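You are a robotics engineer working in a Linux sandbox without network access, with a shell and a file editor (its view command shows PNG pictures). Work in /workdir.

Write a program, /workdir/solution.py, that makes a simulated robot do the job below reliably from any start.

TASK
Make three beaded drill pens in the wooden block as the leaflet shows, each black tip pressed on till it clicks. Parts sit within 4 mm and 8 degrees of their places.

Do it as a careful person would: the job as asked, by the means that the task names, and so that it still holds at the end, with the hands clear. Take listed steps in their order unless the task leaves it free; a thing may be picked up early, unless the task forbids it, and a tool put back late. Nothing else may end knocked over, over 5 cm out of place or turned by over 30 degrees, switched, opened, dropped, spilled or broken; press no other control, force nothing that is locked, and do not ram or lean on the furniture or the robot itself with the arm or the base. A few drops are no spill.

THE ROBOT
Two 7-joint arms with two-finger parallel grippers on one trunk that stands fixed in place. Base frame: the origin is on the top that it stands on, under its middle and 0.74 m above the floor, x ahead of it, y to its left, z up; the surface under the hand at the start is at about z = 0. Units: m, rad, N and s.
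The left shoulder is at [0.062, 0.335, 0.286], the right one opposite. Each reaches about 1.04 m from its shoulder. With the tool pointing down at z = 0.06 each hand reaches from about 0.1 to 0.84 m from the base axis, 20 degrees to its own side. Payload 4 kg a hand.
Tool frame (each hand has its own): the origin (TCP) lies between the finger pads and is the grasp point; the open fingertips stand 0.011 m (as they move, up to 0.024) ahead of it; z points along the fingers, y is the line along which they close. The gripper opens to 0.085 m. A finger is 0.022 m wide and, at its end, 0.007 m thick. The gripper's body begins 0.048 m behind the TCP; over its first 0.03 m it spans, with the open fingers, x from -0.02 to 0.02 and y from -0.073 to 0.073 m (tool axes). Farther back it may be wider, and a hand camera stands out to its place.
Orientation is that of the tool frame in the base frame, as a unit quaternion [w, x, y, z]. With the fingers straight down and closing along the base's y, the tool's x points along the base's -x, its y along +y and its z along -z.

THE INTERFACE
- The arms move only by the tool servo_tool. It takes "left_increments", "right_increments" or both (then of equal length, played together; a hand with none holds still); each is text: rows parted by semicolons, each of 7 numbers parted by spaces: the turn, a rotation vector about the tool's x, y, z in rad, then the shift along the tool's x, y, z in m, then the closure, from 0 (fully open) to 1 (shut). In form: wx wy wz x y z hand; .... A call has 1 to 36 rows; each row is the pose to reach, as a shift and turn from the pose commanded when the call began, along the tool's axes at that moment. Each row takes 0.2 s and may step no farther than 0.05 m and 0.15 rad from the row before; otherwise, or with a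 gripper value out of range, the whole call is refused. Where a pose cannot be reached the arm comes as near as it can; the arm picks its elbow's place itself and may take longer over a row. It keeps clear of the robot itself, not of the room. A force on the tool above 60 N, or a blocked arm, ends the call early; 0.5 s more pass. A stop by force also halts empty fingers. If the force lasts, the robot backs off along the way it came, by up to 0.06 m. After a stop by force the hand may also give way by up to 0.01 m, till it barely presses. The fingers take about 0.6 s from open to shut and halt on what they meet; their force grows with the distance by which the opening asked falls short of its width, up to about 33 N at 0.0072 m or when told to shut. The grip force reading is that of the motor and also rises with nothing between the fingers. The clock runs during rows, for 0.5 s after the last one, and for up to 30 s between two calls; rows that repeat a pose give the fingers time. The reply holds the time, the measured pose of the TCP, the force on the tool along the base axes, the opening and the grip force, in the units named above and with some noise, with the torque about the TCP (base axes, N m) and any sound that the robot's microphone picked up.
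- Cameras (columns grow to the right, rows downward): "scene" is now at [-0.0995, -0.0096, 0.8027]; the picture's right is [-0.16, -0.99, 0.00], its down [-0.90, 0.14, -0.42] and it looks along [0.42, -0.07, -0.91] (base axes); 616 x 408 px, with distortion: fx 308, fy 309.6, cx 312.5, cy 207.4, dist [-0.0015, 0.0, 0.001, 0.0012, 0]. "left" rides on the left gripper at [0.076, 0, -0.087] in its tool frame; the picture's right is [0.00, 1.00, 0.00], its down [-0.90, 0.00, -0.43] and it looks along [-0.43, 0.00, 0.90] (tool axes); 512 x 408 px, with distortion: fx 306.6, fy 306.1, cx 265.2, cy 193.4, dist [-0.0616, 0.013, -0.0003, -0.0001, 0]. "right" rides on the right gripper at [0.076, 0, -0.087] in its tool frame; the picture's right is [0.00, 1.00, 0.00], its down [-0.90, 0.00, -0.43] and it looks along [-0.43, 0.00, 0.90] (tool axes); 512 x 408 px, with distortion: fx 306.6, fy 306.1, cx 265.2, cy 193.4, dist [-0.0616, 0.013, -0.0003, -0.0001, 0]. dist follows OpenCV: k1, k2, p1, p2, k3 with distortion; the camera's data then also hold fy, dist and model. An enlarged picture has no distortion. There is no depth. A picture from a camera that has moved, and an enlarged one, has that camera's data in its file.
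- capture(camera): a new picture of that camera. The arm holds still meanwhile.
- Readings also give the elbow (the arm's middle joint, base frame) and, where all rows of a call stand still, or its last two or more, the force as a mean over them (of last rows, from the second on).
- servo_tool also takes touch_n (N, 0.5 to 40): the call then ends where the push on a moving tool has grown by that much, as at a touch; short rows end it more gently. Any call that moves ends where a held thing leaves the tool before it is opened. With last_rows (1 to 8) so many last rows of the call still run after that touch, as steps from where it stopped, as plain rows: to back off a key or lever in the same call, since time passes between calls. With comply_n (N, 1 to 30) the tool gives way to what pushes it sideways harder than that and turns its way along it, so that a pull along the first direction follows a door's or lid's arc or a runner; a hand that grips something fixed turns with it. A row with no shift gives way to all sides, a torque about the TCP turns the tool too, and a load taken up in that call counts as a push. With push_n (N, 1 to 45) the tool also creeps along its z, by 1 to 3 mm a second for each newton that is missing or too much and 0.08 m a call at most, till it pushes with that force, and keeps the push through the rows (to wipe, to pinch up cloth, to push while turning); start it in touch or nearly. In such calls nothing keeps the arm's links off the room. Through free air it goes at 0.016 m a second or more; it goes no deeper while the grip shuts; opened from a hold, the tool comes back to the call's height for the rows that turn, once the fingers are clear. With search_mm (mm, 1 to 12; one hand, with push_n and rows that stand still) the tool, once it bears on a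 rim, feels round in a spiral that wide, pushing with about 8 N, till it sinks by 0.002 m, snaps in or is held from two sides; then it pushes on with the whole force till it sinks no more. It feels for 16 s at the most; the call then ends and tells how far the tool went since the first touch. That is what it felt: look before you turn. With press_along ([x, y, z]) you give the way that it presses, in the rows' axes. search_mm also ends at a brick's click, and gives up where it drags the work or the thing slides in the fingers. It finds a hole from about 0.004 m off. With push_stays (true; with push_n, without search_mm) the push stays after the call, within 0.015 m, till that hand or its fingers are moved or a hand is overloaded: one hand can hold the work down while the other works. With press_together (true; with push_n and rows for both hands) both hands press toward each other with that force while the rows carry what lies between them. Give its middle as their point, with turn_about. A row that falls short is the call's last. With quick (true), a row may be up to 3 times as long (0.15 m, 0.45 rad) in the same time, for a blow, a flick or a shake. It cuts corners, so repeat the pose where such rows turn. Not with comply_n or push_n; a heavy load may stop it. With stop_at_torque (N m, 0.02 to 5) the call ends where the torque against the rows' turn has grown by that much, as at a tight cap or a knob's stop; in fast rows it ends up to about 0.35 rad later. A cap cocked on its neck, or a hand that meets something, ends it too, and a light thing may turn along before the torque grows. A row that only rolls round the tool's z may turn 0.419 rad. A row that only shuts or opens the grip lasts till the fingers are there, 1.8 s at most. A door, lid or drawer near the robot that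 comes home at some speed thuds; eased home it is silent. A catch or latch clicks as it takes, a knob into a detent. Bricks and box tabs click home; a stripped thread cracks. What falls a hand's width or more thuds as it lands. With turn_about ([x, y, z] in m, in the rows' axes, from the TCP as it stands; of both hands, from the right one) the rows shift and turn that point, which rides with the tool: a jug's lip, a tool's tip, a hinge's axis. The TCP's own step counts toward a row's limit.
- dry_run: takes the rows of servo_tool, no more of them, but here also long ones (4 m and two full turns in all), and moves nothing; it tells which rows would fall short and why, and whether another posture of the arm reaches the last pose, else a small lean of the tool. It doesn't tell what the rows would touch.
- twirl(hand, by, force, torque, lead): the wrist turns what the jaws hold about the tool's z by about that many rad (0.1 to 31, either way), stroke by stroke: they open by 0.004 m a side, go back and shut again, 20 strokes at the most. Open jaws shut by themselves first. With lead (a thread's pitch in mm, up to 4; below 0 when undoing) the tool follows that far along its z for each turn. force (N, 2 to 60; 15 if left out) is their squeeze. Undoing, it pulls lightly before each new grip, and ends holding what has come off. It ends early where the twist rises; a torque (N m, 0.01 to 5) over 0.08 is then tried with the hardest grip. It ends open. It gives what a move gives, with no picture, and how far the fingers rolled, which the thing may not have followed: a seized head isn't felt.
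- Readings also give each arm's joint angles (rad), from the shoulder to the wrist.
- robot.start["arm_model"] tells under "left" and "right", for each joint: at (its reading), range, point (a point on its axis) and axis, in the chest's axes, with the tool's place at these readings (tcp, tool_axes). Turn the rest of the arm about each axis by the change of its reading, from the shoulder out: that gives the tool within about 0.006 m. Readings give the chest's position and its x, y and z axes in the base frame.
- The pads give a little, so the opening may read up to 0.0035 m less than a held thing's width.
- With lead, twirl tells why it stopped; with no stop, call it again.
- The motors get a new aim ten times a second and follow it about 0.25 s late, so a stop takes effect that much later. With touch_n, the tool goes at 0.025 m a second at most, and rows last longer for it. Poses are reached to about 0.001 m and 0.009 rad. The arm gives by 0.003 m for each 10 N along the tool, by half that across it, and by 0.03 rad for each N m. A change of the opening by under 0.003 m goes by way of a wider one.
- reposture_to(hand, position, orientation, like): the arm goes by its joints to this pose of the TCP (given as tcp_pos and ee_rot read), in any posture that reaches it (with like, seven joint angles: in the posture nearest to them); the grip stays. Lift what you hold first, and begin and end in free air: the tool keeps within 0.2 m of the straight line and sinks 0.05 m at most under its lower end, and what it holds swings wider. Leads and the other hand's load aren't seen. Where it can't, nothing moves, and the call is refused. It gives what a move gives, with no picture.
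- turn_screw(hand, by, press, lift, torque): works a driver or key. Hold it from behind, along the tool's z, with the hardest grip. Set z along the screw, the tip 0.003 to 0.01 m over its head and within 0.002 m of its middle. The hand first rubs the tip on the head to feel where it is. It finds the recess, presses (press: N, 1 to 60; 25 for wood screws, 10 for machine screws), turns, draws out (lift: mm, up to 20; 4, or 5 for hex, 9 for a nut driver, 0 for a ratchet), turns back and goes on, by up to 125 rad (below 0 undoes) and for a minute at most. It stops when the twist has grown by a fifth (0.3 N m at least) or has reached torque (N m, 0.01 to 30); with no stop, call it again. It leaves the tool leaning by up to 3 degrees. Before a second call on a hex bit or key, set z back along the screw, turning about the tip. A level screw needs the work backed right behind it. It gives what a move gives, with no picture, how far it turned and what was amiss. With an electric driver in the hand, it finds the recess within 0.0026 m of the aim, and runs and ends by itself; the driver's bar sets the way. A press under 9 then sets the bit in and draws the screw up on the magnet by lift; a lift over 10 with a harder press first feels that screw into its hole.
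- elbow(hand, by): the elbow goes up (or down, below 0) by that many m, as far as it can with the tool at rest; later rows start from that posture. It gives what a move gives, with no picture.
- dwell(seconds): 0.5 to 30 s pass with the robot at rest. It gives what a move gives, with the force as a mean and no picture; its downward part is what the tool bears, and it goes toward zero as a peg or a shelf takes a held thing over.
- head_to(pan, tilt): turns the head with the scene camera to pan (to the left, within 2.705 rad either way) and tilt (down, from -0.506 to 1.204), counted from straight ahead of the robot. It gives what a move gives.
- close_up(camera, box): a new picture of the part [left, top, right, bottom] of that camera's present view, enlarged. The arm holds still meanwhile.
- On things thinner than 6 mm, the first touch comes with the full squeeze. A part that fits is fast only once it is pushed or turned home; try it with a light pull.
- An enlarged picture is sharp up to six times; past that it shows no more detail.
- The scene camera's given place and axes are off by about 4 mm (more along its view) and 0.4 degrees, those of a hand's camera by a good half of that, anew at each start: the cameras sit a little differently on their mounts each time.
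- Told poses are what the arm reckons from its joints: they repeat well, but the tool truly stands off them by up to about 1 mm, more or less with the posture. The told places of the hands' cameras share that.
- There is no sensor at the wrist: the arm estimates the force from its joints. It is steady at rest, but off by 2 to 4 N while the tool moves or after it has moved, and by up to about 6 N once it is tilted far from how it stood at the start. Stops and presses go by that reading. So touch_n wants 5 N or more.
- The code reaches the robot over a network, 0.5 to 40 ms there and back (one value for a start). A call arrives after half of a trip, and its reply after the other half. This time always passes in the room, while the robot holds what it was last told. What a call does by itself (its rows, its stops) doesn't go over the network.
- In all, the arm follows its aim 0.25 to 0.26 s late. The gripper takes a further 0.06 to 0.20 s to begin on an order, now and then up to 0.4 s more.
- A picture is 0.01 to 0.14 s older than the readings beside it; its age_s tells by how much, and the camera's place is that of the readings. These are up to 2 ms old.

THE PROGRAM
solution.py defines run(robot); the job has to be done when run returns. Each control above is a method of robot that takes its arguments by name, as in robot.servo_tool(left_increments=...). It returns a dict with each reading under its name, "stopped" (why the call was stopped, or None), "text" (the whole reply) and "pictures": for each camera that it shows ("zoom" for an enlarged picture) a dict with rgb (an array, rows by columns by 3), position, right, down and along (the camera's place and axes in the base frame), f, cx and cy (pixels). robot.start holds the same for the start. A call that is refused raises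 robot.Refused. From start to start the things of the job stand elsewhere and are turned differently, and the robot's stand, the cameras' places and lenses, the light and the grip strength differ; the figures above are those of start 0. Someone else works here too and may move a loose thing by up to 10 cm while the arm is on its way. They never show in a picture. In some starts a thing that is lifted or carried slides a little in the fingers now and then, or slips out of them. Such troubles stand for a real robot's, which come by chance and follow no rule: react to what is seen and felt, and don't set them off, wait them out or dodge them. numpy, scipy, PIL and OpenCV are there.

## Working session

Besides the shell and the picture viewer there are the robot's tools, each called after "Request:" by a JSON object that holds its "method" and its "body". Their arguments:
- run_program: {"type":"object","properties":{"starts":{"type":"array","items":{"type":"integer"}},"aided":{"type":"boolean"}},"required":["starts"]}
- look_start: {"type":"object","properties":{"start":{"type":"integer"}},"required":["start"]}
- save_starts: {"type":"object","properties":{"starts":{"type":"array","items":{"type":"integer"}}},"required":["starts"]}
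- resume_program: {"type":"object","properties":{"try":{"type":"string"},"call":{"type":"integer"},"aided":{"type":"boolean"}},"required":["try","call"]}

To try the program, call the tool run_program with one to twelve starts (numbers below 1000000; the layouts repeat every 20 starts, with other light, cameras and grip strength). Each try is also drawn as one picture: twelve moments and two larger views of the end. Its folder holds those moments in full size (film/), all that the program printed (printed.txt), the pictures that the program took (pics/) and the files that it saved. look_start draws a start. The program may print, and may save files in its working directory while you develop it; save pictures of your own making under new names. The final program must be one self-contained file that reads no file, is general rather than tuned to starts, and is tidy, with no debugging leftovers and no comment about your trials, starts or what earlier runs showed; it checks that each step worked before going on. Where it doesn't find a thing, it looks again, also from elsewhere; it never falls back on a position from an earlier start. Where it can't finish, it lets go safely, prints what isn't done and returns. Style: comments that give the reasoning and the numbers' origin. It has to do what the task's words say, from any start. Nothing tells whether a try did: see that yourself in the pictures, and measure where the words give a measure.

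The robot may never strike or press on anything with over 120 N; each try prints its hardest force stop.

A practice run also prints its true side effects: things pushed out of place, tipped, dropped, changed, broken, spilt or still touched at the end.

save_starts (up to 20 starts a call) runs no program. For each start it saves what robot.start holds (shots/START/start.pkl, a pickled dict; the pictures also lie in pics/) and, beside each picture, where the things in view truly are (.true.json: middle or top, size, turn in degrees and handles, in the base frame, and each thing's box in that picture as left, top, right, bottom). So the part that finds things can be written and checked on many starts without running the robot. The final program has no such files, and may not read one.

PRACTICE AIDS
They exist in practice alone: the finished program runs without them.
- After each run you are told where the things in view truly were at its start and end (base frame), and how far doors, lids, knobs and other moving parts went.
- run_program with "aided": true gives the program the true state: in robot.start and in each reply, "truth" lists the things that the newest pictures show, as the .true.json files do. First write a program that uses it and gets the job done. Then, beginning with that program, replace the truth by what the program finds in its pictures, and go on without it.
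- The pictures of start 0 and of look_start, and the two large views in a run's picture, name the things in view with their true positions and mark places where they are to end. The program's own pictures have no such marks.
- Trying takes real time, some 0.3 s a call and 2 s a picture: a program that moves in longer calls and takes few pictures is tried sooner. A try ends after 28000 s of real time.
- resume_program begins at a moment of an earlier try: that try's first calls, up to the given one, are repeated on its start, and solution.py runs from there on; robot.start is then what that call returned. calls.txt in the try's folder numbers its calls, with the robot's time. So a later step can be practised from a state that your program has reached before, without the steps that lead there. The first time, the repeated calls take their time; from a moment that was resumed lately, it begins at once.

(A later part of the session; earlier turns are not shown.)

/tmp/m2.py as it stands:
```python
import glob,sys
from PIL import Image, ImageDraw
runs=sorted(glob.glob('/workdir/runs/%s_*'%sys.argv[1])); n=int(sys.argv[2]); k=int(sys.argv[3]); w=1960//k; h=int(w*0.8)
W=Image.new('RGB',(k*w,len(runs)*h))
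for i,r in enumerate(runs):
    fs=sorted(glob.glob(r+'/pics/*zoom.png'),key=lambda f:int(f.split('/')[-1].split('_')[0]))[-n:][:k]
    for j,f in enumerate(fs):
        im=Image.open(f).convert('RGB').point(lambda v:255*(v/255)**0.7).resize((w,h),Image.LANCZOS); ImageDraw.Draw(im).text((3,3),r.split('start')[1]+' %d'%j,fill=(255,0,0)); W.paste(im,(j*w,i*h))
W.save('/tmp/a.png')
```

Request:
{"method": "run_program", "body": {"starts": [122,102,62]}}

```text
start 122: the program ran to its end; ended at 99 s after 67 calls; force stops 0; side effects: none; picture: runs/043_start122/film.png
truly, at the start (base frame, m): silver pen barrel middle [0.236, 0.424, 0.034], turned 90.0 degrees; lilac pen grip middle [0.387, 0.416, 0.026], turned -131.0 degrees; red bead middle [0.383, 0.078, 0.017], turned -165.0 degrees; orange bead middle [0.33, 0.043, 0.016], turned -107.0 degrees; yellow bead middle [0.227, -0.105, 0.017], turned -46.0 degrees; silver pen barrel middle [0.237, 0.364, 0.034], turned 90.0 degrees; lilac pen grip middle [0.368, 0.296, 0.026], turned -59.0 degrees; green bead middle [0.402, 0.027, 0.017], turned 16.0 degrees; teal bead middle [0.409, -0.215, 0.016], turned 97.0 degrees; blue bead middle [0.14, -0.118, 0.008], turned -138.0 degrees; silver pen barrel middle [0.237, 0.304, 0.034], turned 90.0 degrees; lilac pen grip middle [0.328, 0.403, 0.026], turned -90.0 degrees; purple bead middle [0.371, 0.191, 0.017], turned 49.0 degrees; pink bead middle [0.127, 0.271, 0.007], turned 111.0 degrees; white bead middle [0.15, 0.057, 0.008], turned 45.0 degrees; black placer tip middle [0.175, -0.27, 0.012], turned -36.0 degrees
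truly, at the end (base frame, m): silver pen barrel middle [0.239, 0.43, 0.034], turned 91.0 degrees; lilac pen grip middle [0.389, 0.422, 0.026], turned -129.0 degrees; red bead middle [0.39, 0.086, 0.017], turned -165.0 degrees; orange bead middle [0.338, 0.05, 0.016], turned -106.0 degrees; yellow bead middle [0.237, -0.1, 0.017], turned -45.0 degrees; silver pen barrel middle [0.239, 0.37, 0.034], turned 91.0 degrees; lilac pen grip middle [0.372, 0.302, 0.026], turned -58.0 degrees; green bead middle [0.41, 0.035, 0.017], turned 17.0 degrees; teal bead middle [0.421, -0.206, 0.016], turned 97.0 degrees; blue bead middle [0.14, -0.118, 0.008], turned -138.0 degrees; silver pen barrel middle [0.24, 0.31, 0.034], turned 91.0 degrees; lilac pen grip middle [0.33, 0.408, 0.026], turned -89.0 degrees; purple bead middle [0.377, 0.199, 0.017], turned 50.0 degrees; pink bead middle [0.127, 0.271, 0.007], turned 111.0 degrees; white bead middle [0.15, 0.057, 0.008], turned 45.0 degrees; black placer tip middle [0.175, -0.27, 0.012], turned -36.0 degrees
g19N z-0.1 w13.6 F0; 0 z-0.1 w13.2 F-4; 1 z3.0 w13.2 F-6; 2 z5.0 w13.6 F-2; 3 z5.3 w13.6 F-2; 4 z5.4 w13.6 F-5; 5 z6.7 w13.6 F-4; 6 z9.3 w13.6 F-4; 7 z9.1 w13.6 F-4; 8 z10.5 w13.6 F-1; 9 z10.3 w13.6 F-5; 10 STOP stopped in row 6 (left hand): the held thing left the tool; the commanded pose is now the measured one z12.0 w5.6 F-0; up z18.6 w5.6 F1;

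start 102: the program ran to its end; ended at 87 s after 60 calls; force stops 0; side effects: bead placer2 is still touched; picture: runs/043_start102/film.png
truly, at the start (base frame, m): silver pen barrel middle [0.236, 0.424, 0.034], turned 90.0 degrees; lilac pen grip middle [0.387, 0.416, 0.026], turned -131.0 degrees; red bead middle [0.383, 0.078, 0.017], turned -165.0 degrees; orange bead middle [0.33, 0.043, 0.016], turned -107.0 degrees; yellow bead middle [0.227, -0.105, 0.017], turned -46.0 degrees; silver pen barrel middle [0.237, 0.364, 0.034], turned 90.0 degrees; lilac pen grip middle [0.368, 0.296, 0.026], turned -59.0 degrees; green bead middle [0.402, 0.027, 0.017], turned 16.0 degrees; teal bead middle [0.409, -0.215, 0.016], turned 97.0 degrees; blue bead middle [0.14, -0.118, 0.008], turned -138.0 degrees; silver pen barrel middle [0.237, 0.304, 0.034], turned 90.0 degrees; lilac pen grip middle [0.328, 0.403, 0.026], turned -90.0 degrees; purple bead middle [0.371, 0.191, 0.017], turned 49.0 degrees; pink bead middle [0.127, 0.271, 0.007], turned 111.0 degrees; white bead middle [0.15, 0.057, 0.008], turned 45.0 degrees; black placer tip middle [0.175, -0.27, 0.012], turned -36.0 degrees
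truly, at the end (base frame, m): silver pen barrel middle [0.237, 0.425, 0.034], turned 90.0 degrees; lilac pen grip middle [0.387, 0.416, 0.026], turned -130.0 degrees; red bead middle [0.384, 0.079, 0.017], turned -165.0 degrees; orange bead middle [0.331, 0.044, 0.016], turned -107.0 degrees; yellow bead middle [0.228, -0.104, 0.017], turned -46.0 degrees; silver pen barrel middle [0.237, 0.365, 0.034], turned 90.0 degrees; lilac pen grip middle [0.368, 0.296, 0.026], turned -59.0 degrees; green bead middle [0.403, 0.028, 0.017], turned 16.0 degrees; teal bead middle [0.41, -0.214, 0.016], turned 97.0 degrees; blue bead middle [0.14, -0.118, 0.008], turned -138.0 degrees; silver pen barrel middle [0.237, 0.305, 0.034], turned 90.0 degrees; lilac pen grip middle [0.328, 0.403, 0.026], turned -90.0 degrees; purple bead middle [0.372, 0.192, 0.017], turned 49.0 degrees; pink bead middle [0.127, 0.271, 0.007], turned 111.0 degrees; white bead middle [0.15, 0.057, 0.008], turned 45.0 degrees; black placer tip middle [0.175, -0.27, 0.012], turned -36.0 degrees
g19N z-0.2 w13.7 F0; 0 z0.5 w13.7 F-2; 1 z2.7 w13.1 F-6; 2 z4.6 w13.7 F-3; 3 z5.3 w13.1 F-3; 4 z5.5 w13.7 F-3; 5 z7.0 w13.7 F-4; 6 z8.5 w13.7 F-3; 7 z9.2 w13.7 F-2; 8 z10.5 w13.7 F0; 9 z10.6 w13.7 F-1; 10 z14.6 w8.7 F3; 11 z13.3 w11.2 F7; up z14.8 w11.6 F-4;

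start 62: the program ran to its end; ended at 105 s after 69 calls; force stops 0; side effects: bead placer2 is still touched; picture: runs/043_start62/film.png
truly, at the start (base frame, m): silver pen barrel middle [0.236, 0.425, 0.034], turned 90.0 degrees; lilac pen grip middle [0.387, 0.416, 0.026], turned -130.0 degrees; red bead middle [0.383, 0.078, 0.017], turned -165.0 degrees; orange bead middle [0.33, 0.043, 0.016], turned -107.0 degrees; yellow bead middle [0.227, -0.105, 0.017], turned -46.0 degrees; silver pen barrel middle [0.236, 0.365, 0.034], turned 90.0 degrees; lilac pen grip middle [0.368, 0.296, 0.026], turned -59.0 degrees; green bead middle [0.402, 0.027, 0.017], turned 16.0 degrees; teal bead middle [0.409, -0.215, 0.016], turned 97.0 degrees; blue bead middle [0.14, -0.118, 0.008], turned -138.0 degrees; silver pen barrel middle [0.236, 0.305, 0.034], turned 90.0 degrees; lilac pen grip middle [0.328, 0.403, 0.026], turned -90.0 degrees; purple bead middle [0.371, 0.191, 0.017], turned 50.0 degrees; pink bead middle [0.127, 0.271, 0.007], turned 111.0 degrees; white bead middle [0.15, 0.057, 0.008], turned 45.0 degrees; black placer tip middle [0.175, -0.27, 0.012], turned -36.0 degrees
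truly, at the end (base frame, m): silver pen barrel middle [0.236, 0.424, 0.034], turned 90.0 degrees; lilac pen grip middle [0.387, 0.416, 0.026], turned -130.0 degrees; red bead middle [0.383, 0.078, 0.017], turned -165.0 degrees; orange bead middle [0.33, 0.043, 0.016], turned -107.0 degrees; yellow bead middle [0.227, -0.105, 0.017], turned -46.0 degrees; silver pen barrel middle [0.237, 0.364, 0.034], turned 90.0 degrees; lilac pen grip middle [0.368, 0.296, 0.026], turned -59.0 degrees; green bead middle [0.402, 0.027, 0.017], turned 16.0 degrees; teal bead middle [0.41, -0.215, 0.016], turned 97.0 degrees; blue bead middle [0.14, -0.118, 0.008], turned -138.0 degrees; silver pen barrel middle [0.237, 0.304, 0.034], turned 90.0 degrees; lilac pen grip middle [0.328, 0.403, 0.026], turned -90.0 degrees; purple bead middle [0.371, 0.191, 0.017], turned 50.0 degrees; pink bead middle [0.127, 0.271, 0.007], turned 111.0 degrees; white bead middle [0.15, 0.057, 0.008], turned 45.0 degrees; black placer tip middle [0.175, -0.27, 0.012], turned -36.0 degrees
g15N z-0.5 w13.2 F0; 0 z0.4 w13.7 F-5; 1 z3.7 w13.2 F-4; 2 z4.6 w13.2 F-4; 3 z4.9 w13.7 F-4; 4 z6.5 w13.7 F0; 5 z6.8 w13.7 F-2; 6 z7.9 w13.7 F-0; 7 z8.7 w13.2 F-4; 8 z9.8 w13.7 F-3; 9 z12.7 w11.3 F4; 10 z13.5 w6.7 F7; 11 z12.3 w10.3 F5; up z14.0 w7.7 F-6;
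```

```bash
cd /workdir; cp /tmp/solution_038.py solution.py; python /tmp/m2.py 043 8 8; ls runs | tail -5
```

```text
042_start62
042_start82
043_start102
043_start122
043_start62
```

View /tmp/a.png

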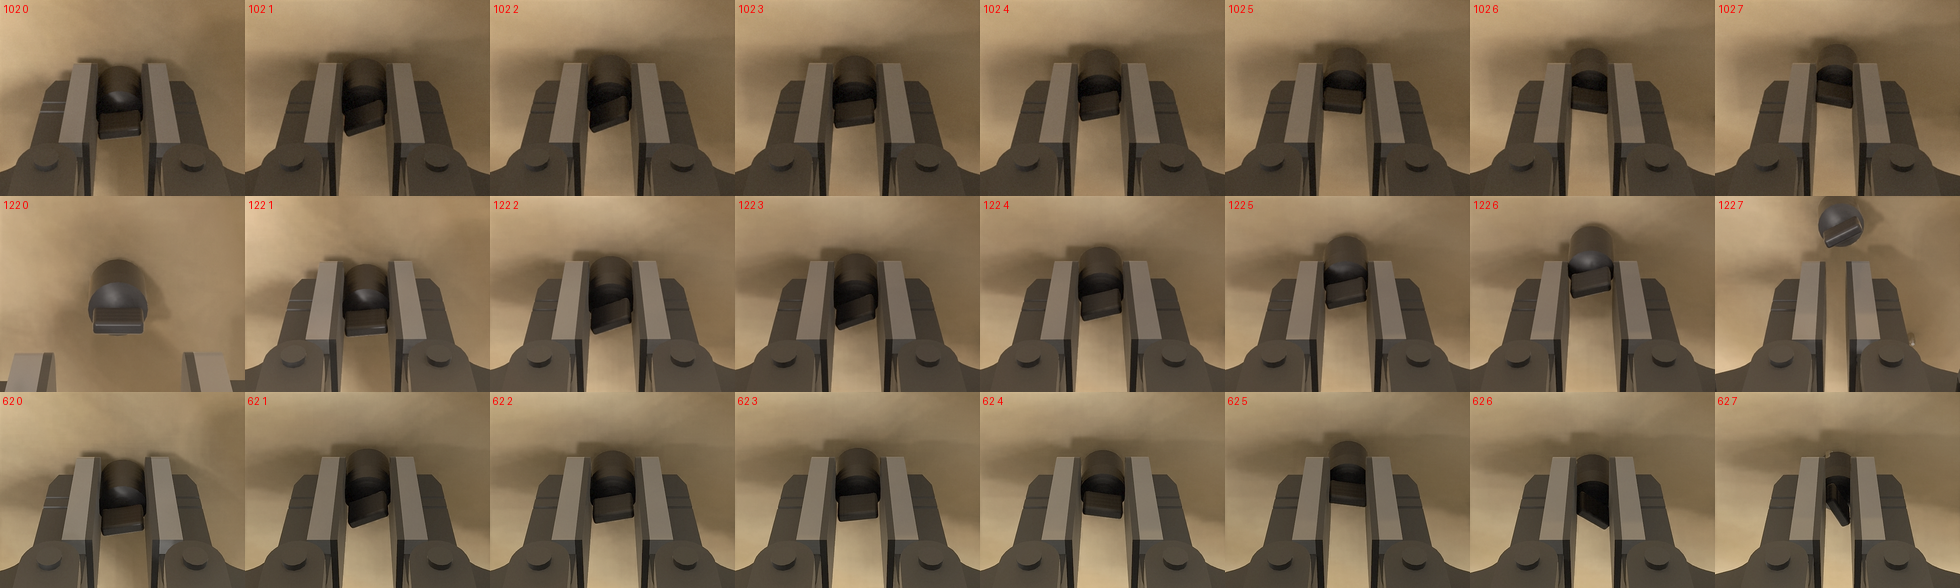

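```bash
cd /workdir; ls dev; cat dev/b.sh; dev/b.sh dev/p[0-8]*.py; python -c "import solution; print('ok')"; wc -l solution.py; awk 'length>120' solution.py | wc -l; diff /tmp/solution_038.py solution.py; python -m pyflakes solution.py 2>&1 | head
```

```text
b.sh
ba.pkl
cal.pkl
dl.py
drops.py
e1.py
e2.py
e3.py
e4.py
e5.py
e6.py
e7.py
ed.py
last.py
lg.py
mk.sh
mont.py
odd.pkl
off.py
p0_head.py
p1_geom.py
p2_arm.py
p3_view.py
p4_kit.py
p4b_fingers.py
p5_motion.py
p6_plan.py
p7_find.py
p8_job.py
peek.py
q_trace.py
sum.py
sv.py
tp.sh
tplan.py
why.py
x_drop.py
x_pry.py
x_pull.py
x_resume.py
x_tip.py
xlib.py
#!/bin/bash
cd /workdir; cat "$@" > solution.py; python3 -m py_compile solution.py
ok
2238 solution.py
0
1071a1072,1077
> def is_before(tool, pick):
>     """Whether the hand stands so near the standoff that it can go straight in."""
>     distance, angle = gap(tool, standoff(pick))
>     return distance < 0.015 and angle < 0.45
> 
> 
1282c1288,1291
<             plans.append(Plan(hand, lever[0], shape.width, opening, goal, cost, lever[1:]))
---
>             # The wrist swings by 0.2 m, and the elbow wanders as far from the posture that it begins in.
>             posture = arms.joints(hand) if is_before(arms.tool(hand), lever[0]) else inverse(hand, lever[0])[0]
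>             if clearance(arm_spheres(hand, *forward(hand, follow(hand, posture, lever))[:2]), solids).min() > 0:
>                 plans.append(Plan(hand, lever[0], shape.width, opening, goal, cost, lever[1:]))
1361,1362c1370,1372
<     """The few frames under which the picture is most nearly bright and dark at the points as told."""
<     agreement = []
---
>     """The few frames under which the picture is most nearly bright and dark at the points as told. They
>     are taken from three separate places, since the block and the leaflet's dark panel look much alike."""
>     agreement, chosen = [], []
1366c1376,1381
<     return frames[np.argsort(agreement)[:-9:-1]]
---
>     ranked = frames[np.argsort(agreement)[::-1]]
>     for _ in range(3):
>         near = np.linalg.norm((ranked - ranked[0])[:, :3, 3], axis=-1) < 0.08
>         chosen += list(ranked[near][:8])
>         ranked = ranked[~near]
>     return chosen
1675,1678c1690,1691
<     def get_bearings(self):
<         """Find block and leaflet with the head, and then the block again with a hand, which knows its own
<         camera's place to a fraction of a millimetre. The difference is the error of the head's camera."""
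<         view = self.eyes.lens("scene")
---
>     def make_out(self, name, finder, enough):
>         """The finder's fit to the head's newest picture. Till that scores enough, the head turns and looks again."""
1680,1683c1693,1695
<             block = find_block(view, BENCH_MODEL)
<             leaflet = find_leaflet(view, block.frame)
<             if block.score > SURE and leaflet.score > PRESENT:
<                 break
---
>             fit = finder(self.eyes.lens("scene"))
>             if fit.score > enough:
>                 return fit
1685c1697
<                 raise Hopeless("the block and the leaflet aren't to be seen")
---
>                 raise Hopeless(f"the {name} isn't to be seen")
1687,1688c1699,1706
<             view = self.eyes.wide("scene")
<         self.arms.bench = Bench(block.frame, block.frame, leaflet.frame)
---
>             self.eyes.wide("scene")
> 
>     def get_bearings(self):
>         """Find block and leaflet with the head, and then the block again with a hand, which knows its own
>         camera's place to a fraction of a millimetre. The difference is the error of the head's camera."""
>         block = self.make_out("block", lambda view: find_block(view, BENCH_MODEL), SURE)
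>         # Till the hands rest they may hide the leaflet. A guess will do that long: they stay well before it.
>         self.arms.bench = Bench(block.frame, block.frame, find_leaflet(self.eyes.lens("scene"), block.frame).frame)
1692a1711,1713
>         self.eyes.wide("scene")
>         leaflet = self.make_out("leaflet", lambda view: find_leaflet(view, block.frame), PRESENT)
>         self.bench.leaflet = leaflet.frame
1968,1969c1989
<                 distance, angle = gap(arms.tool(self.hand), standoff(plan.pick))
<                 if plan.hand == self.hand and distance < 0.015 and angle < 0.45:
---
>                 if plan.hand == self.hand and is_before(arms.tool(self.hand), plan.pick):
python3.13: No module named pyflakes
```

```bash
cd /workdir; cp solution.py /tmp/solution_044.py; python - <<'E'
import ast,re
src=open('solution.py').read()
t=ast.parse(src)
names=[]
for n in ast.walk(t):
    if isinstance(n,(ast.FunctionDef,ast.ClassDef)): names.append(n.name)
for n in t.body:
    if isinstance(n,ast.Assign):
        for x in ast.walk(n):
            if isinstance(x,ast.Name) and isinstance(x.ctx,ast.Store): names.append(x.id)
    if isinstance(n,(ast.Import,ast.ImportFrom)):
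        for a in n.names: names.append((a.asname or a.name).split('.')[0])
for n in sorted(set(names)):
    if len(re.findall(r'\b'+re.escape(n)+r'\b',src))<2: print('unused',n)
E
grep -n -i -E "trial|start [0-9]|earlier run|practice|truth|debug|open\(|imwrite" solution.py | head; sed -n 1,40p solution.py
```

```text
unused run
"""Make three beaded drill pens in the wooden block."""

from collections import Counter
from copy import copy
from dataclasses import dataclass, field, replace

import cv2
import numpy as np
from scipy.spatial import ConvexHull
from scipy.spatial.transform import Rotation


# ------------------------------------------------------------------------------------------------
# Geometry. A pose is a 4 x 4 matrix; most helpers also take stacks of them.
# ------------------------------------------------------------------------------------------------

X, Y, Z = np.eye(3)


def unit(v):
    v = np.asarray(v, float)
    return v / np.maximum(np.linalg.norm(v, axis=-1, keepdims=True), 1e-12)


def wrap(angle, period=2 * np.pi):
    return (angle + period / 2) % period - period / 2


def grid(*ranges):
    return [values.ravel() for values in np.meshgrid(*(np.arange(*limits) for limits in ranges))]


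def turn(axis, angle):
    """Rotation matrix about an axis; a stack of them for an array of angles."""
    angle = np.asarray(angle, float)
    vectors = (angle[..., None] * unit(axis)).reshape(-1, 3)
    return Rotation.from_rotvec(vectors).as_matrix().reshape(angle.shape + (3, 3))


def pose(position=(0, 0, 0), rotation=np.eye(3)):
```

Request:
{"method": "run_program", "body": {"starts": [144,145,146,147,148,149,150,151,159,162]}}

```text
start 144: the program ran to its end; ended at 866 s after 713 calls; force stops 0; side effects: none; picture: runs/044_start144/film.png
truly, at the start (base frame, m): silver pen barrel middle [0.286, 0.375, 0.034], turned 90.0 degrees; lilac pen grip middle [0.164, 0.249, 0.017], turned -175.0 degrees; red bead middle [0.386, -0.241, 0.017], turned -155.0 degrees; orange bead middle [0.47, 0.244, 0.016], turned -74.0 degrees; yellow bead middle [0.293, -0.244, 0.017], turned 155.0 degrees; silver pen barrel middle [0.286, 0.315, 0.034], turned 90.0 degrees; lilac pen grip middle [0.474, 0.287, 0.026], turned -52.0 degrees; green bead middle [0.448, -0.318, 0.008], turned -150.0 degrees; teal bead middle [0.354, -0.319, 0.007], turned -140.0 degrees; blue bead middle [0.461, -0.026, 0.017], turned -16.0 degrees; silver pen barrel middle [0.286, 0.255, 0.034], turned 90.0 degrees; lilac pen grip middle [0.407, 0.414, 0.026], turned -132.0 degrees; purple bead middle [0.192, -0.137, 0.008], turned 90.0 degrees; pink bead middle [0.459, -0.16, 0.016], turned 96.0 degrees; white bead middle [0.41, 0.064, 0.017], turned 96.0 degrees; black placer tip middle [0.347, -0.136, 0.021], turned -139.0 degrees
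truly, at the end (base frame, m): silver pen barrel middle [0.315, 0.03, 0.078], turned 36.0 degrees; lilac pen grip middle [0.315, 0.095, 0.069], turned 142.0 degrees; red bead middle [0.315, 0.16, 0.095], turned 176.0 degrees; orange bead middle [0.315, 0.161, 0.109], turned -91.0 degrees; silver pen barrel middle [0.315, 0.095, 0.078], turned 35.0 degrees; lilac pen grip middle [0.316, 0.03, 0.069], turned -129.0 degrees; blue bead middle [0.316, 0.095, 0.123], turned -34.0 degrees; silver pen barrel middle [0.315, 0.16, 0.078], turned 24.0 degrees; lilac pen grip middle [0.315, 0.16, 0.069], turned -131.0 degrees; purple bead middle [0.315, 0.03, 0.095], turned 33.0 degrees; pink bead middle [0.315, 0.03, 0.109], turned 134.0 degrees; white bead middle [0.316, 0.03, 0.123], turned 88.0 degrees; black placer tip middle [0.315, 0.16, 0.142], turned -91.0 degrees; black placer tip middle [0.315, 0.03, 0.142], turned -90.0 degrees; black placer tip middle [0.315, 0.095, 0.143], turned 90.0 degrees; pink t-shirt middle [0.314, 0.635, 0.036], its own corners (two of the hem, then the upper outer ends) [[0.307, 0.699, 0.005], [0.294, 0.667, 0.006], [0.332, 0.557, 0.005], [0.282, 0.713, 0.006]], the middle of its top edge [0.346, 0.695, 0.037], 20% lying open

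start 145: the program ran to its end; ended at 846 s after 697 calls; force stops 0; side effects: none; picture: runs/044_start145/film.png
truly, at the start (base frame, m): silver pen barrel middle [0.286, 0.275, 0.034], turned 90.0 degrees; lilac pen grip middle [0.383, 0.331, 0.026], turned 179.0 degrees; red bead middle [0.227, -0.34, 0.017], turned 167.0 degrees; orange bead middle [0.305, -0.288, 0.016], turned -171.0 degrees; yellow bead middle [0.361, -0.282, 0.017], turned 101.0 degrees; silver pen barrel middle [0.286, 0.215, 0.034], turned 90.0 degrees; lilac pen grip middle [0.384, 0.148, 0.026], turned 90.0 degrees; green bead middle [0.206, -0.028, 0.008], turned -139.0 degrees; teal bead middle [0.207, -0.234, 0.009], turned -133.0 degrees; blue bead middle [0.213, -0.42, 0.008], turned -12.0 degrees; silver pen barrel middle [0.286, 0.155, 0.034], turned 90.0 degrees; lilac pen grip middle [0.452, 0.198, 0.026], turned 118.0 degrees; purple bead middle [0.442, 0.046, 0.017], turned -168.0 degrees; pink bead middle [0.44, -0.146, 0.016], turned 138.0 degrees; white bead middle [0.471, -0.216, 0.017], turned 160.0 degrees; black placer tip middle [0.154, 0.023, 0.012], turned 143.0 degrees
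truly, at the end (base frame, m): silver pen barrel middle [0.315, -0.07, 0.078], turned 36.0 degrees; lilac pen grip middle [0.316, 0.06, 0.069], turned -152.0 degrees; orange bead middle [0.315, 0.06, 0.109], turned -134.0 degrees; yellow bead middle [0.315, 0.06, 0.123], turned 60.0 degrees; silver pen barrel middle [0.315, -0.005, 0.078], turned 41.0 degrees; lilac pen grip middle [0.316, -0.005, 0.069], turned 67.0 degrees; green bead middle [0.315, -0.005, 0.095], turned -120.0 degrees; teal bead middle [0.315, -0.005, 0.109], turned -133.0 degrees; blue bead middle [0.315, -0.005, 0.123], turned -32.0 degrees; silver pen barrel middle [0.315, 0.06, 0.078], turned 37.0 degrees; lilac pen grip middle [0.315, -0.07, 0.069], turned 129.0 degrees; purple bead middle [0.315, -0.07, 0.095], turned 151.0 degrees; pink bead middle [0.315, -0.07, 0.109], turned 135.0 degrees; white bead middle [0.315, -0.07, 0.123], turned -179.0 degrees; black placer tip middle [0.315, -0.005, 0.142], turned 91.0 degrees; black placer tip middle [0.315, 0.06, 0.142], turned 90.0 degrees
Pen 1, red bead: the fingers shut on 8 mm, not on the part.
Pen 1, yellow bead: the left arm didn't arrive: stopped in row 9 (left hand): the held thing left the tool; the commanded pose is now the measured one.

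start 146: the program ran to its end; ended at 932 s after 725 calls; force stops 0; side effects: none; picture: runs/044_start146/film.png
truly, at the start (base frame, m): silver pen barrel middle [0.236, 0.425, 0.034], turned 90.0 degrees; lilac pen grip middle [0.397, 0.372, 0.026], turned 121.0 degrees; red bead middle [0.258, -0.265, 0.008], turned 80.0 degrees; orange bead middle [0.23, -0.045, 0.016], turned 91.0 degrees; yellow bead middle [0.108, 0.134, 0.008], turned 102.0 degrees; silver pen barrel middle [0.236, 0.365, 0.034], turned 90.0 degrees; lilac pen grip middle [0.386, 0.315, 0.026], turned -56.0 degrees; green bead middle [0.386, -0.235, 0.017], turned 99.0 degrees; teal bead middle [0.398, -0.057, 0.016], turned -40.0 degrees; blue bead middle [0.153, -0.07, 0.008], turned 118.0 degrees; silver pen barrel middle [0.236, 0.305, 0.034], turned 90.0 degrees; purple bead middle [0.27, -0.114, 0.017], turned -34.0 degrees; pink bead middle [0.355, 0.246, 0.016], turned 47.0 degrees; white bead middle [0.36, 0.187, 0.017], turned 141.0 degrees; black placer tip middle [0.408, -0.133, 0.021], turned 116.0 degrees; black placer tip middle [0.085, -0.235, 0.012], turned 112.0 degrees
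truly, at the end (base frame, m): lilac pen grip middle [0.265, 0.145, 0.069], turned 162.0 degrees; yellow bead middle [0.265, 0.21, 0.123], turned 60.0 degrees; lilac pen grip middle [0.264, 0.21, 0.069], turned -26.0 degrees; blue bead middle [0.265, 0.145, 0.123], turned -179.0 degrees; silver pen barrel middle [0.265, 0.21, 0.078], turned 50.0 degrees; lilac pen grip middle [0.265, 0.08, 0.069], turned 179.0 degrees; purple bead middle [0.265, 0.08, 0.095], turned 1.0 degrees; pink bead middle [0.265, 0.08, 0.109], turned 71.0 degrees; white bead middle [0.265, 0.08, 0.123], turned 131.0 degrees; black placer tip middle [0.265, 0.21, 0.143], turned 90.0 degrees; black placer tip middle [0.265, 0.08, 0.142], turned 90.0 degrees; black placer tip middle [0.265, 0.145, 0.143], turned -90.0 degrees; pink t-shirt middle [0.264, 0.685, 0.036], its own corners (two of the hem, then the upper outer ends) [[0.257, 0.749, 0.005], [0.244, 0.717, 0.006], [0.282, 0.607, 0.005], [0.232, 0.763, 0.006]], the middle of its top edge [0.296, 0.745, 0.037], 20% lying open; white washing basket middle [0.365, 0.69, 0.03], turned -90.0 degrees; yellow t-shirt middle [0.508, 0.685, 0.036], its own corners (two of the hem, then the upper outer ends) [[0.501, 0.749, 0.005], [0.488, 0.717, 0.006], [0.526, 0.607, 0.005], [0.476, 0.763, 0.006]], the middle of its top edge [0.54, 0.745, 0.037], 20% lying open

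start 147: the program ran to its end; ended at 894 s after 763 calls; force stops 0; side effects: none; picture: runs/044_start147/film.png
truly, at the start (base frame, m): silver pen barrel middle [0.286, 0.325, 0.034], turned 90.0 degrees; lilac pen grip middle [0.205, 0.413, 0.017], turned 160.0 degrees; red bead middle [0.369, -0.35, 0.017], turned -108.0 degrees; orange bead middle [0.224, -0.132, 0.016], turned -71.0 degrees; yellow bead middle [0.177, -0.035, 0.008], turned 49.0 degrees; silver pen barrel middle [0.286, 0.265, 0.034], turned 90.0 degrees; lilac pen grip middle [0.473, 0.384, 0.026], turned 25.0 degrees; green bead middle [0.23, -0.064, 0.017], turned -5.0 degrees; teal bead middle [0.106, 0.153, 0.007], turned -10.0 degrees; blue bead middle [0.034, -0.159, 0.008], turned 17.0 degrees; silver pen barrel middle [0.286, 0.205, 0.034], turned 90.0 degrees; lilac pen grip middle [0.244, 0.36, 0.026], turned -119.0 degrees; purple bead middle [0.47, -0.047, 0.017], turned -77.0 degrees; pink bead middle [0.102, -0.081, 0.007], turned 138.0 degrees; white bead middle [0.189, -0.083, 0.008], turned -3.0 degrees; black placer tip middle [0.231, -0.026, 0.021], turned 28.0 degrees
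truly, at the end (base frame, m): silver pen barrel middle [0.315, -0.02, 0.078], turned 5.0 degrees; lilac pen grip middle [0.315, 0.045, 0.069], turned 171.0 degrees; red bead middle [0.315, 0.11, 0.095], turned -147.0 degrees; orange bead middle [0.315, 0.11, 0.109], turned -45.0 degrees; yellow bead middle [0.315, 0.11, 0.123], turned 60.0 degrees; silver pen barrel middle [0.315, 0.045, 0.078], turned 23.0 degrees; lilac pen grip middle [0.315, -0.02, 0.069], turned -60.0 degrees; green bead middle [0.316, 0.044, 0.095], turned 0.0 degrees; silver pen barrel middle [0.315, 0.11, 0.078], turned 21.0 degrees; lilac pen grip middle [0.316, 0.11, 0.069], turned -117.0 degrees; purple bead middle [0.316, -0.02, 0.095], turned -92.0 degrees; pink bead middle [0.316, -0.02, 0.109], turned -178.0 degrees; white bead middle [0.315, -0.02, 0.123], turned 7.0 degrees; black placer tip middle [0.315, 0.045, 0.142], turned 91.0 degrees; black placer tip middle [0.315, -0.02, 0.143], turned -91.0 degrees; black placer tip middle [0.315, 0.11, 0.143], turned 90.0 degrees

start 148: the program ran to its end; ended at 777 s after 643 calls; force stops 0; side effects: none; picture: runs/044_start148/film.png
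truly, at the start (base frame, m): silver pen barrel middle [0.286, 0.275, 0.034], turned 90.0 degrees; lilac pen grip middle [0.222, 0.377, 0.026], turned -143.0 degrees; red bead middle [0.47, -0.125, 0.017], turned -43.0 degrees; orange bead middle [0.218, -0.254, 0.016], turned 8.0 degrees; yellow bead middle [0.406, -0.065, 0.017], turned -10.0 degrees; silver pen barrel middle [0.286, 0.215, 0.034], turned 90.0 degrees; lilac pen grip middle [0.233, 0.339, 0.026], turned 23.0 degrees; green bead middle [0.465, -0.323, 0.017], turned 80.0 degrees; teal bead middle [0.439, -0.211, 0.016], turned 65.0 degrees; blue bead middle [0.335, -0.158, 0.017], turned 132.0 degrees; silver pen barrel middle [0.286, 0.155, 0.034], turned 90.0 degrees; lilac pen grip middle [0.495, 0.11, 0.008], turned 102.0 degrees; purple bead middle [0.364, -0.311, 0.017], turned 14.0 degrees; pink bead middle [0.15, -0.227, 0.007], turned 54.0 degrees; white bead middle [0.404, -0.005, 0.017], turned 2.0 degrees; black placer tip middle [0.119, -0.041, 0.012], turned -17.0 degrees
truly, at the end (base frame, m): silver pen barrel middle [0.315, -0.07, 0.078], turned 3.0 degrees; lilac pen grip middle [0.315, 0.059, 0.069], turned -117.0 degrees; red bead middle [0.315, 0.06, 0.095], turned -30.0 degrees; orange bead middle [0.315, 0.06, 0.109], turned 0.0 degrees; yellow bead middle [0.315, 0.059, 0.123], turned -9.0 degrees; silver pen barrel middle [0.315, -0.005, 0.078], turned 38.0 degrees; lilac pen grip middle [0.315, -0.005, 0.069], turned -25.0 degrees; green bead middle [0.315, -0.005, 0.095], turned 90.0 degrees; teal bead middle [0.315, -0.005, 0.109], turned 90.0 degrees; blue bead middle [0.316, -0.005, 0.123], turned 126.0 degrees; silver pen barrel middle [0.315, 0.06, 0.078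], turned 39.0 degrees; lilac pen grip middle [0.315, -0.07, 0.069], turned 82.0 degrees; purple bead middle [0.315, -0.07, 0.095], turned 30.0 degrees; pink bead middle [0.315, -0.07, 0.109], turned 90.0 degrees; white bead middle [0.316, -0.07, 0.123], turned -2.0 degrees; black placer tip middle [0.315, -0.005, 0.143], turned 90.0 degrees
Pen 3, purple bead: the left arm didn't arrive: stopped (left hand): the held thing left the tool; the commanded pose is now the measured one.

start 149: the program ran to its end; ended at 769 s after 634 calls; force stops 0; side effects: none; picture: runs/044_start149/film.png
truly, at the start (base frame, m): silver pen barrel middle [0.287, 0.274, 0.034], turned 90.0 degrees; lilac pen grip middle [0.08, 0.088, 0.017], turned 4.0 degrees; red bead middle [0.403, -0.085, 0.017], turned 68.0 degrees; orange bead middle [0.417, -0.198, 0.016], turned -108.0 degrees; yellow bead middle [0.455, -0.258, 0.017], turned 90.0 degrees; silver pen barrel middle [0.287, 0.214, 0.034], turned 90.0 degrees; lilac pen grip middle [0.336, 0.412, 0.016], turned 119.0 degrees; green bead middle [0.448, -0.006, 0.017], turned -169.0 degrees; teal bead middle [0.505, -0.07, 0.007], turned -28.0 degrees; blue bead middle [0.267, -0.264, 0.017], turned -86.0 degrees; silver pen barrel middle [0.287, 0.154, 0.034], turned 90.0 degrees; lilac pen grip middle [0.135, 0.156, 0.017], turned 38.0 degrees; purple bead middle [0.295, -0.377, 0.017], turned -90.0 degrees; pink bead middle [0.186, -0.083, 0.007], turned 161.0 degrees; white bead middle [0.489, -0.025, 0.008], turned -78.0 degrees; black placer tip middle [0.413, -0.363, 0.021], turned -85.0 degrees
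truly, at the end (base frame, m): silver pen barrel middle [0.315, -0.069, 0.078], turned 18.0 degrees; lilac pen grip middle [0.315, 0.061, 0.069], turned -54.0 degrees; red bead middle [0.315, 0.061, 0.095], turned 95.0 degrees; orange bead middle [0.315, 0.061, 0.109], turned -135.0 degrees; yellow bead middle [0.315, 0.061, 0.123], turned 61.0 degrees; silver pen barrel middle [0.315, -0.004, 0.078], turned 24.0 degrees; lilac pen grip middle [0.315, -0.069, 0.069], turned 40.0 degrees; teal bead middle [0.316, -0.004, 0.109], turned -46.0 degrees; blue bead middle [0.316, -0.004, 0.123], turned -30.0 degrees; silver pen barrel middle [0.315, 0.061, 0.078], turned 40.0 degrees; lilac pen grip middle [0.315, -0.004, 0.069], turned 38.0 degrees; purple bead middle [0.316, -0.069, 0.095], turned -118.0 degrees; pink bead middle [0.315, -0.069, 0.109], turned -179.0 degrees; white bead middle [0.315, -0.068, 0.123], turned -88.0 degrees; black placer tip middle [0.315, 0.061, 0.142], turned -91.0 degrees; black placer tip middle [0.315, -0.069, 0.143], turned 91.0 degrees

start 150: the program ran to its end; ended at 842 s after 675 calls; force stops 0; side effects: none; picture: runs/044_start150/film.png
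truly, at the start (base frame, m): silver pen barrel middle [0.287, 0.274, 0.034], turned 90.0 degrees; lilac pen grip middle [0.474, 0.404, 0.017], turned 68.0 degrees; red bead middle [0.276, -0.415, 0.008], turned -28.0 degrees; orange bead middle [0.381, 0.131, 0.016], turned -20.0 degrees; yellow bead middle [0.338, -0.378, 0.017], turned -179.0 degrees; silver pen barrel middle [0.287, 0.214, 0.034], turned 90.0 degrees; lilac pen grip middle [0.219, 0.084, 0.026], turned -86.0 degrees; green bead middle [0.179, -0.245, 0.008], turned -132.0 degrees; teal bead middle [0.237, -0.295, 0.016], turned -161.0 degrees; blue bead middle [0.168, -0.101, 0.008], turned -167.0 degrees; silver pen barrel middle [0.287, 0.154, 0.034], turned 90.0 degrees; lilac pen grip middle [0.447, 0.323, 0.026], turned -88.0 degrees; purple bead middle [0.217, -0.052, 0.017], turned -131.0 degrees; pink bead middle [0.365, -0.308, 0.016], turned -23.0 degrees; white bead middle [0.388, -0.043, 0.017], turned 174.0 degrees; black placer tip middle [0.449, -0.35, 0.021], turned 101.0 degrees
truly, at the end (base frame, m): silver pen barrel middle [0.315, -0.07, 0.078], turned 11.0 degrees; lilac pen grip middle [0.314, -0.07, 0.069], turned -40.0 degrees; orange bead middle [0.315, 0.06, 0.109], turned -44.0 degrees; yellow bead middle [0.315, 0.061, 0.123], turned 148.0 degrees; silver pen barrel middle [0.315, -0.005, 0.078], turned 35.0 degrees; lilac pen grip middle [0.315, 0.06, 0.069], turned -88.0 degrees; green bead middle [0.315, -0.005, 0.095], turned -117.0 degrees; teal bead middle [0.315, -0.005, 0.109], turned -90.0 degrees; blue bead middle [0.315, -0.005, 0.123], turned -152.0 degrees; silver pen barrel middle [0.315, 0.06, 0.078], turned 40.0 degrees; lilac pen grip middle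 [0.315, -0.005, 0.069], turned -177.0 degrees; purple bead middle [0.314, -0.069, 0.095], turned -117.0 degrees; pink bead middle [0.315, -0.069, 0.109], turned -45.0 degrees; white bead middle [0.314, -0.069, 0.123], turned -178.0 degrees; black placer tip middle [0.315, 0.06, 0.143], turned 87.0 degrees; black placer tip middle [0.315, -0.005, 0.143], turned 91.0 degrees
Pen 3, lilac grip: the left arm didn't arrive: stopped in row 1 (left hand): the held thing left the tool; the commanded pose is now the measured one.

start 151: the program ran to its end; ended at 831 s after 693 calls; force stops 0; side effects: none; picture: runs/044_start151/film.png
truly, at the start (base frame, m): silver pen barrel middle [0.287, 0.324, 0.034], turned 90.0 degrees; lilac pen grip middle [0.095, 0.118, 0.017], turned 51.0 degrees; red bead middle [0.455, -0.144, 0.017], turned -65.0 degrees; orange bead middle [0.407, -0.343, 0.016], turned 2.0 degrees; yellow bead middle [0.37, 0.06, 0.017], turned -3.0 degrees; silver pen barrel middle [0.287, 0.264, 0.034], turned 90.0 degrees; lilac pen grip middle [0.39, 0.129, 0.026], turned -7.0 degrees; green bead middle [0.414, -0.01, 0.017], turned -99.0 degrees; teal bead middle [0.227, 0.001, 0.016], turned -36.0 degrees; blue bead middle [0.398, -0.099, 0.017], turned -129.0 degrees; silver pen barrel middle [0.287, 0.204, 0.034], turned 90.0 degrees; lilac pen grip middle [0.243, 0.367, 0.026], turned -1.0 degrees; purple bead middle [0.468, -0.028, 0.017], turned -134.0 degrees; pink bead middle [0.313, -0.335, 0.016], turned 78.0 degrees; white bead middle [0.366, -0.134, 0.017], turned -105.0 degrees; black placer tip middle [0.33, -0.111, 0.021], turned 123.0 degrees
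truly, at the end (base frame, m): silver pen barrel middle [0.315, -0.02, 0.078], turned 11.0 degrees; lilac pen grip middle [0.316, -0.02, 0.069], turned -1.0 degrees; red bead middle [0.315, 0.11, 0.095], turned -59.0 degrees; orange bead middle [0.315, 0.11, 0.109], turned 45.0 degrees; yellow bead middle [0.315, 0.11, 0.123], turned 3.0 degrees; silver pen barrel middle [0.315, 0.045, 0.078], turned 34.0 degrees; lilac pen grip middle [0.316, 0.11, 0.069], turned 8.0 degrees; green bead middle [0.316, 0.045, 0.095], turned -90.0 degrees; teal bead middle [0.315, 0.045, 0.109], turned -45.0 degrees; blue bead middle [0.315, 0.045, 0.123], turned -120.0 degrees; silver pen barrel middle [0.315, 0.11, 0.078], turned 26.0 degrees; lilac pen grip middle [0.316, 0.045, 0.069], turned 43.0 degrees; purple bead middle [0.316, -0.02, 0.095], turned -150.0 degrees; pink bead middle [0.316, -0.021, 0.109], turned 90.0 degrees; white bead middle [0.316, -0.021, 0.123], turned -90.0 degrees; black placer tip middle [0.315, 0.11, 0.143], turned 89.0 degrees

start 159: the program ran to its end; ended at 934 s after 688 calls; force stops 0; side effects: none; picture: runs/044_start159/film.png
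truly, at the start (base frame, m): silver pen barrel middle [0.287, 0.374, 0.034], turned 90.0 degrees; lilac pen grip middle [0.147, 0.138, 0.017], turned -68.0 degrees; red bead middle [0.516, 0.087, 0.009], turned -114.0 degrees; orange bead middle [0.158, -0.215, 0.007], turned -130.0 degrees; yellow bead middle [0.388, 0.18, 0.017], turned 166.0 degrees; silver pen barrel middle [0.287, 0.314, 0.034], turned 90.0 degrees; lilac pen grip middle [0.375, 0.305, 0.026], turned 92.0 degrees; green bead middle [0.332, -0.14, 0.017], turned -151.0 degrees; teal bead middle [0.189, 0.194, 0.007], turned -108.0 degrees; blue bead middle [0.2, 0.013, 0.008], turned 172.0 degrees; silver pen barrel middle [0.287, 0.254, 0.034], turned 90.0 degrees; lilac pen grip middle [0.202, 0.463, 0.017], turned -29.0 degrees; purple bead middle [0.233, -0.334, 0.008], turned -158.0 degrees; pink bead middle [0.167, 0.231, 0.007], turned -169.0 degrees; white bead middle [0.422, -0.264, 0.017], turned 14.0 degrees; black placer tip middle [0.155, -0.257, 0.012], turned 38.0 degrees
truly, at the end (base frame, m): silver pen barrel middle [0.316, 0.031, 0.078], turned 79.0 degrees; lilac pen grip middle [0.316, 0.095, 0.069], turned -70.0 degrees; yellow bead middle [0.316, 0.16, 0.123], turned 145.0 degrees; silver pen barrel middle [0.316, 0.095, 0.078], turned 37.0 degrees; lilac pen grip middle [0.316, 0.16, 0.069], turned 124.0 degrees; green bead middle [0.316, 0.096, 0.095], turned -93.0 degrees; teal bead middle [0.316, 0.095, 0.109], turned -135.0 degrees; blue bead middle [0.316, 0.095, 0.123], turned 176.0 degrees; silver pen barrel middle [0.316, 0.16, 0.078], turned 38.0 degrees; lilac pen grip middle [0.316, 0.031, 0.069], turned -13.0 degrees; purple bead middle [0.315,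 0.03, 0.095], turned 179.0 degrees; pink bead middle [0.315, 0.03, 0.109], turned 180.0 degrees; white bead middle [0.315, 0.03, 0.123], turned 30.0 degrees; black placer tip middle [0.316, 0.031, 0.143], turned -90.0 degrees; black placer tip middle [0.316, 0.095, 0.143], turned 90.0 degrees; black placer tip middle [0.316, 0.16, 0.142], turned 89.0 degrees

start 162: the program ran to its end; ended at 943 s after 751 calls; force stops 0; side effects: none; picture: runs/044_start162/film.png
truly, at the start (base frame, m): silver pen barrel middle [0.236, 0.424, 0.034], turned 90.0 degrees; lilac pen grip middle [0.387, 0.416, 0.026], turned -131.0 degrees; red bead middle [0.383, 0.078, 0.017], turned -165.0 degrees; orange bead middle [0.33, 0.043, 0.016], turned -107.0 degrees; yellow bead middle [0.227, -0.105, 0.017], turned -46.0 degrees; silver pen barrel middle [0.237, 0.364, 0.034], turned 90.0 degrees; lilac pen grip middle [0.368, 0.296, 0.026], turned -59.0 degrees; green bead middle [0.402, 0.027, 0.017], turned 16.0 degrees; teal bead middle [0.409, -0.215, 0.016], turned 97.0 degrees; blue bead middle [0.14, -0.118, 0.008], turned -138.0 degrees; silver pen barrel middle [0.237, 0.304, 0.034], turned 90.0 degrees; lilac pen grip middle [0.328, 0.403, 0.026], turned -90.0 degrees; purple bead middle [0.371, 0.191, 0.017], turned 49.0 degrees; pink bead middle [0.127, 0.271, 0.007], turned 111.0 degrees; white bead middle [0.15, 0.057, 0.008], turned 45.0 degrees; black placer tip middle [0.175, -0.27, 0.012], turned -36.0 degrees
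truly, at the end (base frame, m): silver pen barrel middle [0.268, 0.081, 0.078], turned 68.0 degrees; lilac pen grip middle [0.267, 0.146, 0.069], turned 144.0 degrees; red bead middle [0.267, 0.211, 0.095], turned -149.0 degrees; orange bead middle [0.267, 0.211, 0.109], turned -89.0 degrees; yellow bead middle [0.267, 0.211, 0.123], turned 29.0 degrees; silver pen barrel middle [0.267, 0.146, 0.078], turned 56.0 degrees; lilac pen grip middle [0.269, 0.08, 0.069], turned 144.0 degrees; green bead middle [0.268, 0.146, 0.095], turned 32.0 degrees; teal bead middle [0.267, 0.146, 0.109], turned 135.0 degrees; silver pen barrel middle [0.267, 0.211, 0.078], turned 53.0 degrees; lilac pen grip middle [0.267, 0.211, 0.069], turned -58.0 degrees; purple bead middle [0.269, 0.081, 0.095], turned 57.0 degrees; pink bead middle [0.268, 0.081, 0.109], turned 91.0 degrees; white bead middle [0.268, 0.081, 0.123], turned 30.0 degrees; black placer tip middle [0.267, 0.146, 0.142], turned -88.0 degrees; black placer tip middle [0.267, 0.211, 0.142], turned -90.0 degrees
Pen 3, lilac grip: the right arm didn't arrive: stopped in row 8 (right hand): the held thing left the tool; the commanded pose is now the measured one.
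```

```bash
cd /workdir; ls runs/044_start144 runs/044_start144/film | head -40; cat dev/mont.py; python - <<'E'
from PIL import Image, ImageDraw
import glob
rs=sorted(glob.glob('runs/044_start*'))
W,H=640,320
M=Image.new('RGB',(W*3,H*4))
for i,r in enumerate(rs):
    f=sorted(glob.glob(r+'/film/*'))
    print(r,f[-3:],Image.open(f[-1]).size)
E
```

```text
runs/044_start144:
calls.txt
film
film.png
pics
printed.txt
solution.py

runs/044_start144/film:
00_0s.png
01_31s.png
02_73s.png
03_110s.png
04_160s.png
05_224s.png
06_278s.png
07_386s.png
08_530s.png
09_687s.png
10_770s.png
11_866s.png
import sys,glob
from PIL import Image, ImageDraw
def mont(files,cols=3,w=512,out='/tmp/a.png'):
    ims=[Image.open(f).convert('RGB') for f in files]
    h=int(w*0.8)
    W=Image.new('RGB',(w*cols,h*((len(ims)+cols-1)//cols)))
    for i,(im,f) in enumerate(zip(ims,files)):
        s=min(w/im.width,h/im.height); im=im.resize((int(im.width*s),int(im.height*s)),Image.LANCZOS)
        ImageDraw.Draw(im).text((3,3),f.split('/')[-1][:-4],fill=(255,0,0))
        W.paste(im,((i%cols)*w,(i//cols)*h))
    W.save(out)
if __name__=='__main__':
    run=sorted(glob.glob('/workdir/runs/%s*'%sys.argv[1]))[-1]
    cols=int(sys.argv[2]); w=int(sys.argv[3])
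    fs=[]
    for a in sys.argv[4:]:
        if a=='all': fs+=sorted(glob.glob(run+'/pics/*.png'))[3:]
        elif '-' in a and a[0].isdigit():
            lo,hi=map(int,a.split('-')); fs+=[f for f in sorted(glob.glob(run+'/pics/*.png'),key=lambda f:int(f.split('/')[-1].split('_')[0])) if lo<=int(f.split('/')[-1].split('_')[0])<=hi]
        elif a.isdigit(): fs+=sorted(glob.glob(run+'/pics/%03d_*.png'%int(a)))
        else: fs+=sorted(glob.glob(run+'/'+a))
    mont(fs,cols,w)
runs/044_start144 ['runs/044_start144/film/09_687s.png', 'runs/044_start144/film/10_770s.png', 'runs/044_start144/film/11_866s.png'] (640, 400)
runs/044_start145 ['runs/044_start145/film/09_672s.png', 'runs/044_start145/film/10_745s.png', 'runs/044_start145/film/11_846s.png'] (640, 400)
runs/044_start146 ['runs/044_start146/film/09_698s.png', 'runs/044_start146/film/10_821s.png', 'runs/044_start146/film/11_932s.png'] (640, 400)
runs/044_start147 ['runs/044_start147/film/09_692s.png', 'runs/044_start147/film/10_770s.png', 'runs/044_start147/film/11_894s.png'] (640, 400)
runs/044_start148 ['runs/044_start148/film/09_600s.png', 'runs/044_start148/film/10_701s.png', 'runs/044_start148/film/11_777s.png'] (640, 400)
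runs/044_start149 ['runs/044_start149/film/09_540s.png', 'runs/044_start149/film/10_704s.png', 'runs/044_start149/film/11_769s.png'] (640, 400)
runs/044_start150 ['runs/044_start150/film/09_596s.png', 'runs/044_start150/film/10_778s.png', 'runs/044_start150/film/11_842s.png'] (640, 400)
runs/044_start151 ['runs/044_start151/film/09_656s.png', 'runs/044_start151/film/10_727s.png', 'runs/044_start151/film/11_831s.png'] (640, 400)
runs/044_start159 ['runs/044_start159/film/09_747s.png', 'runs/044_start159/film/10_831s.png', 'runs/044_start159/film/11_934s.png'] (640, 400)
runs/044_start162 ['runs/044_start162/film/09_720s.png', 'runs/044_start162/film/10_841s.png', 'runs/044_start162/film/11_943s.png'] (640, 400)
```

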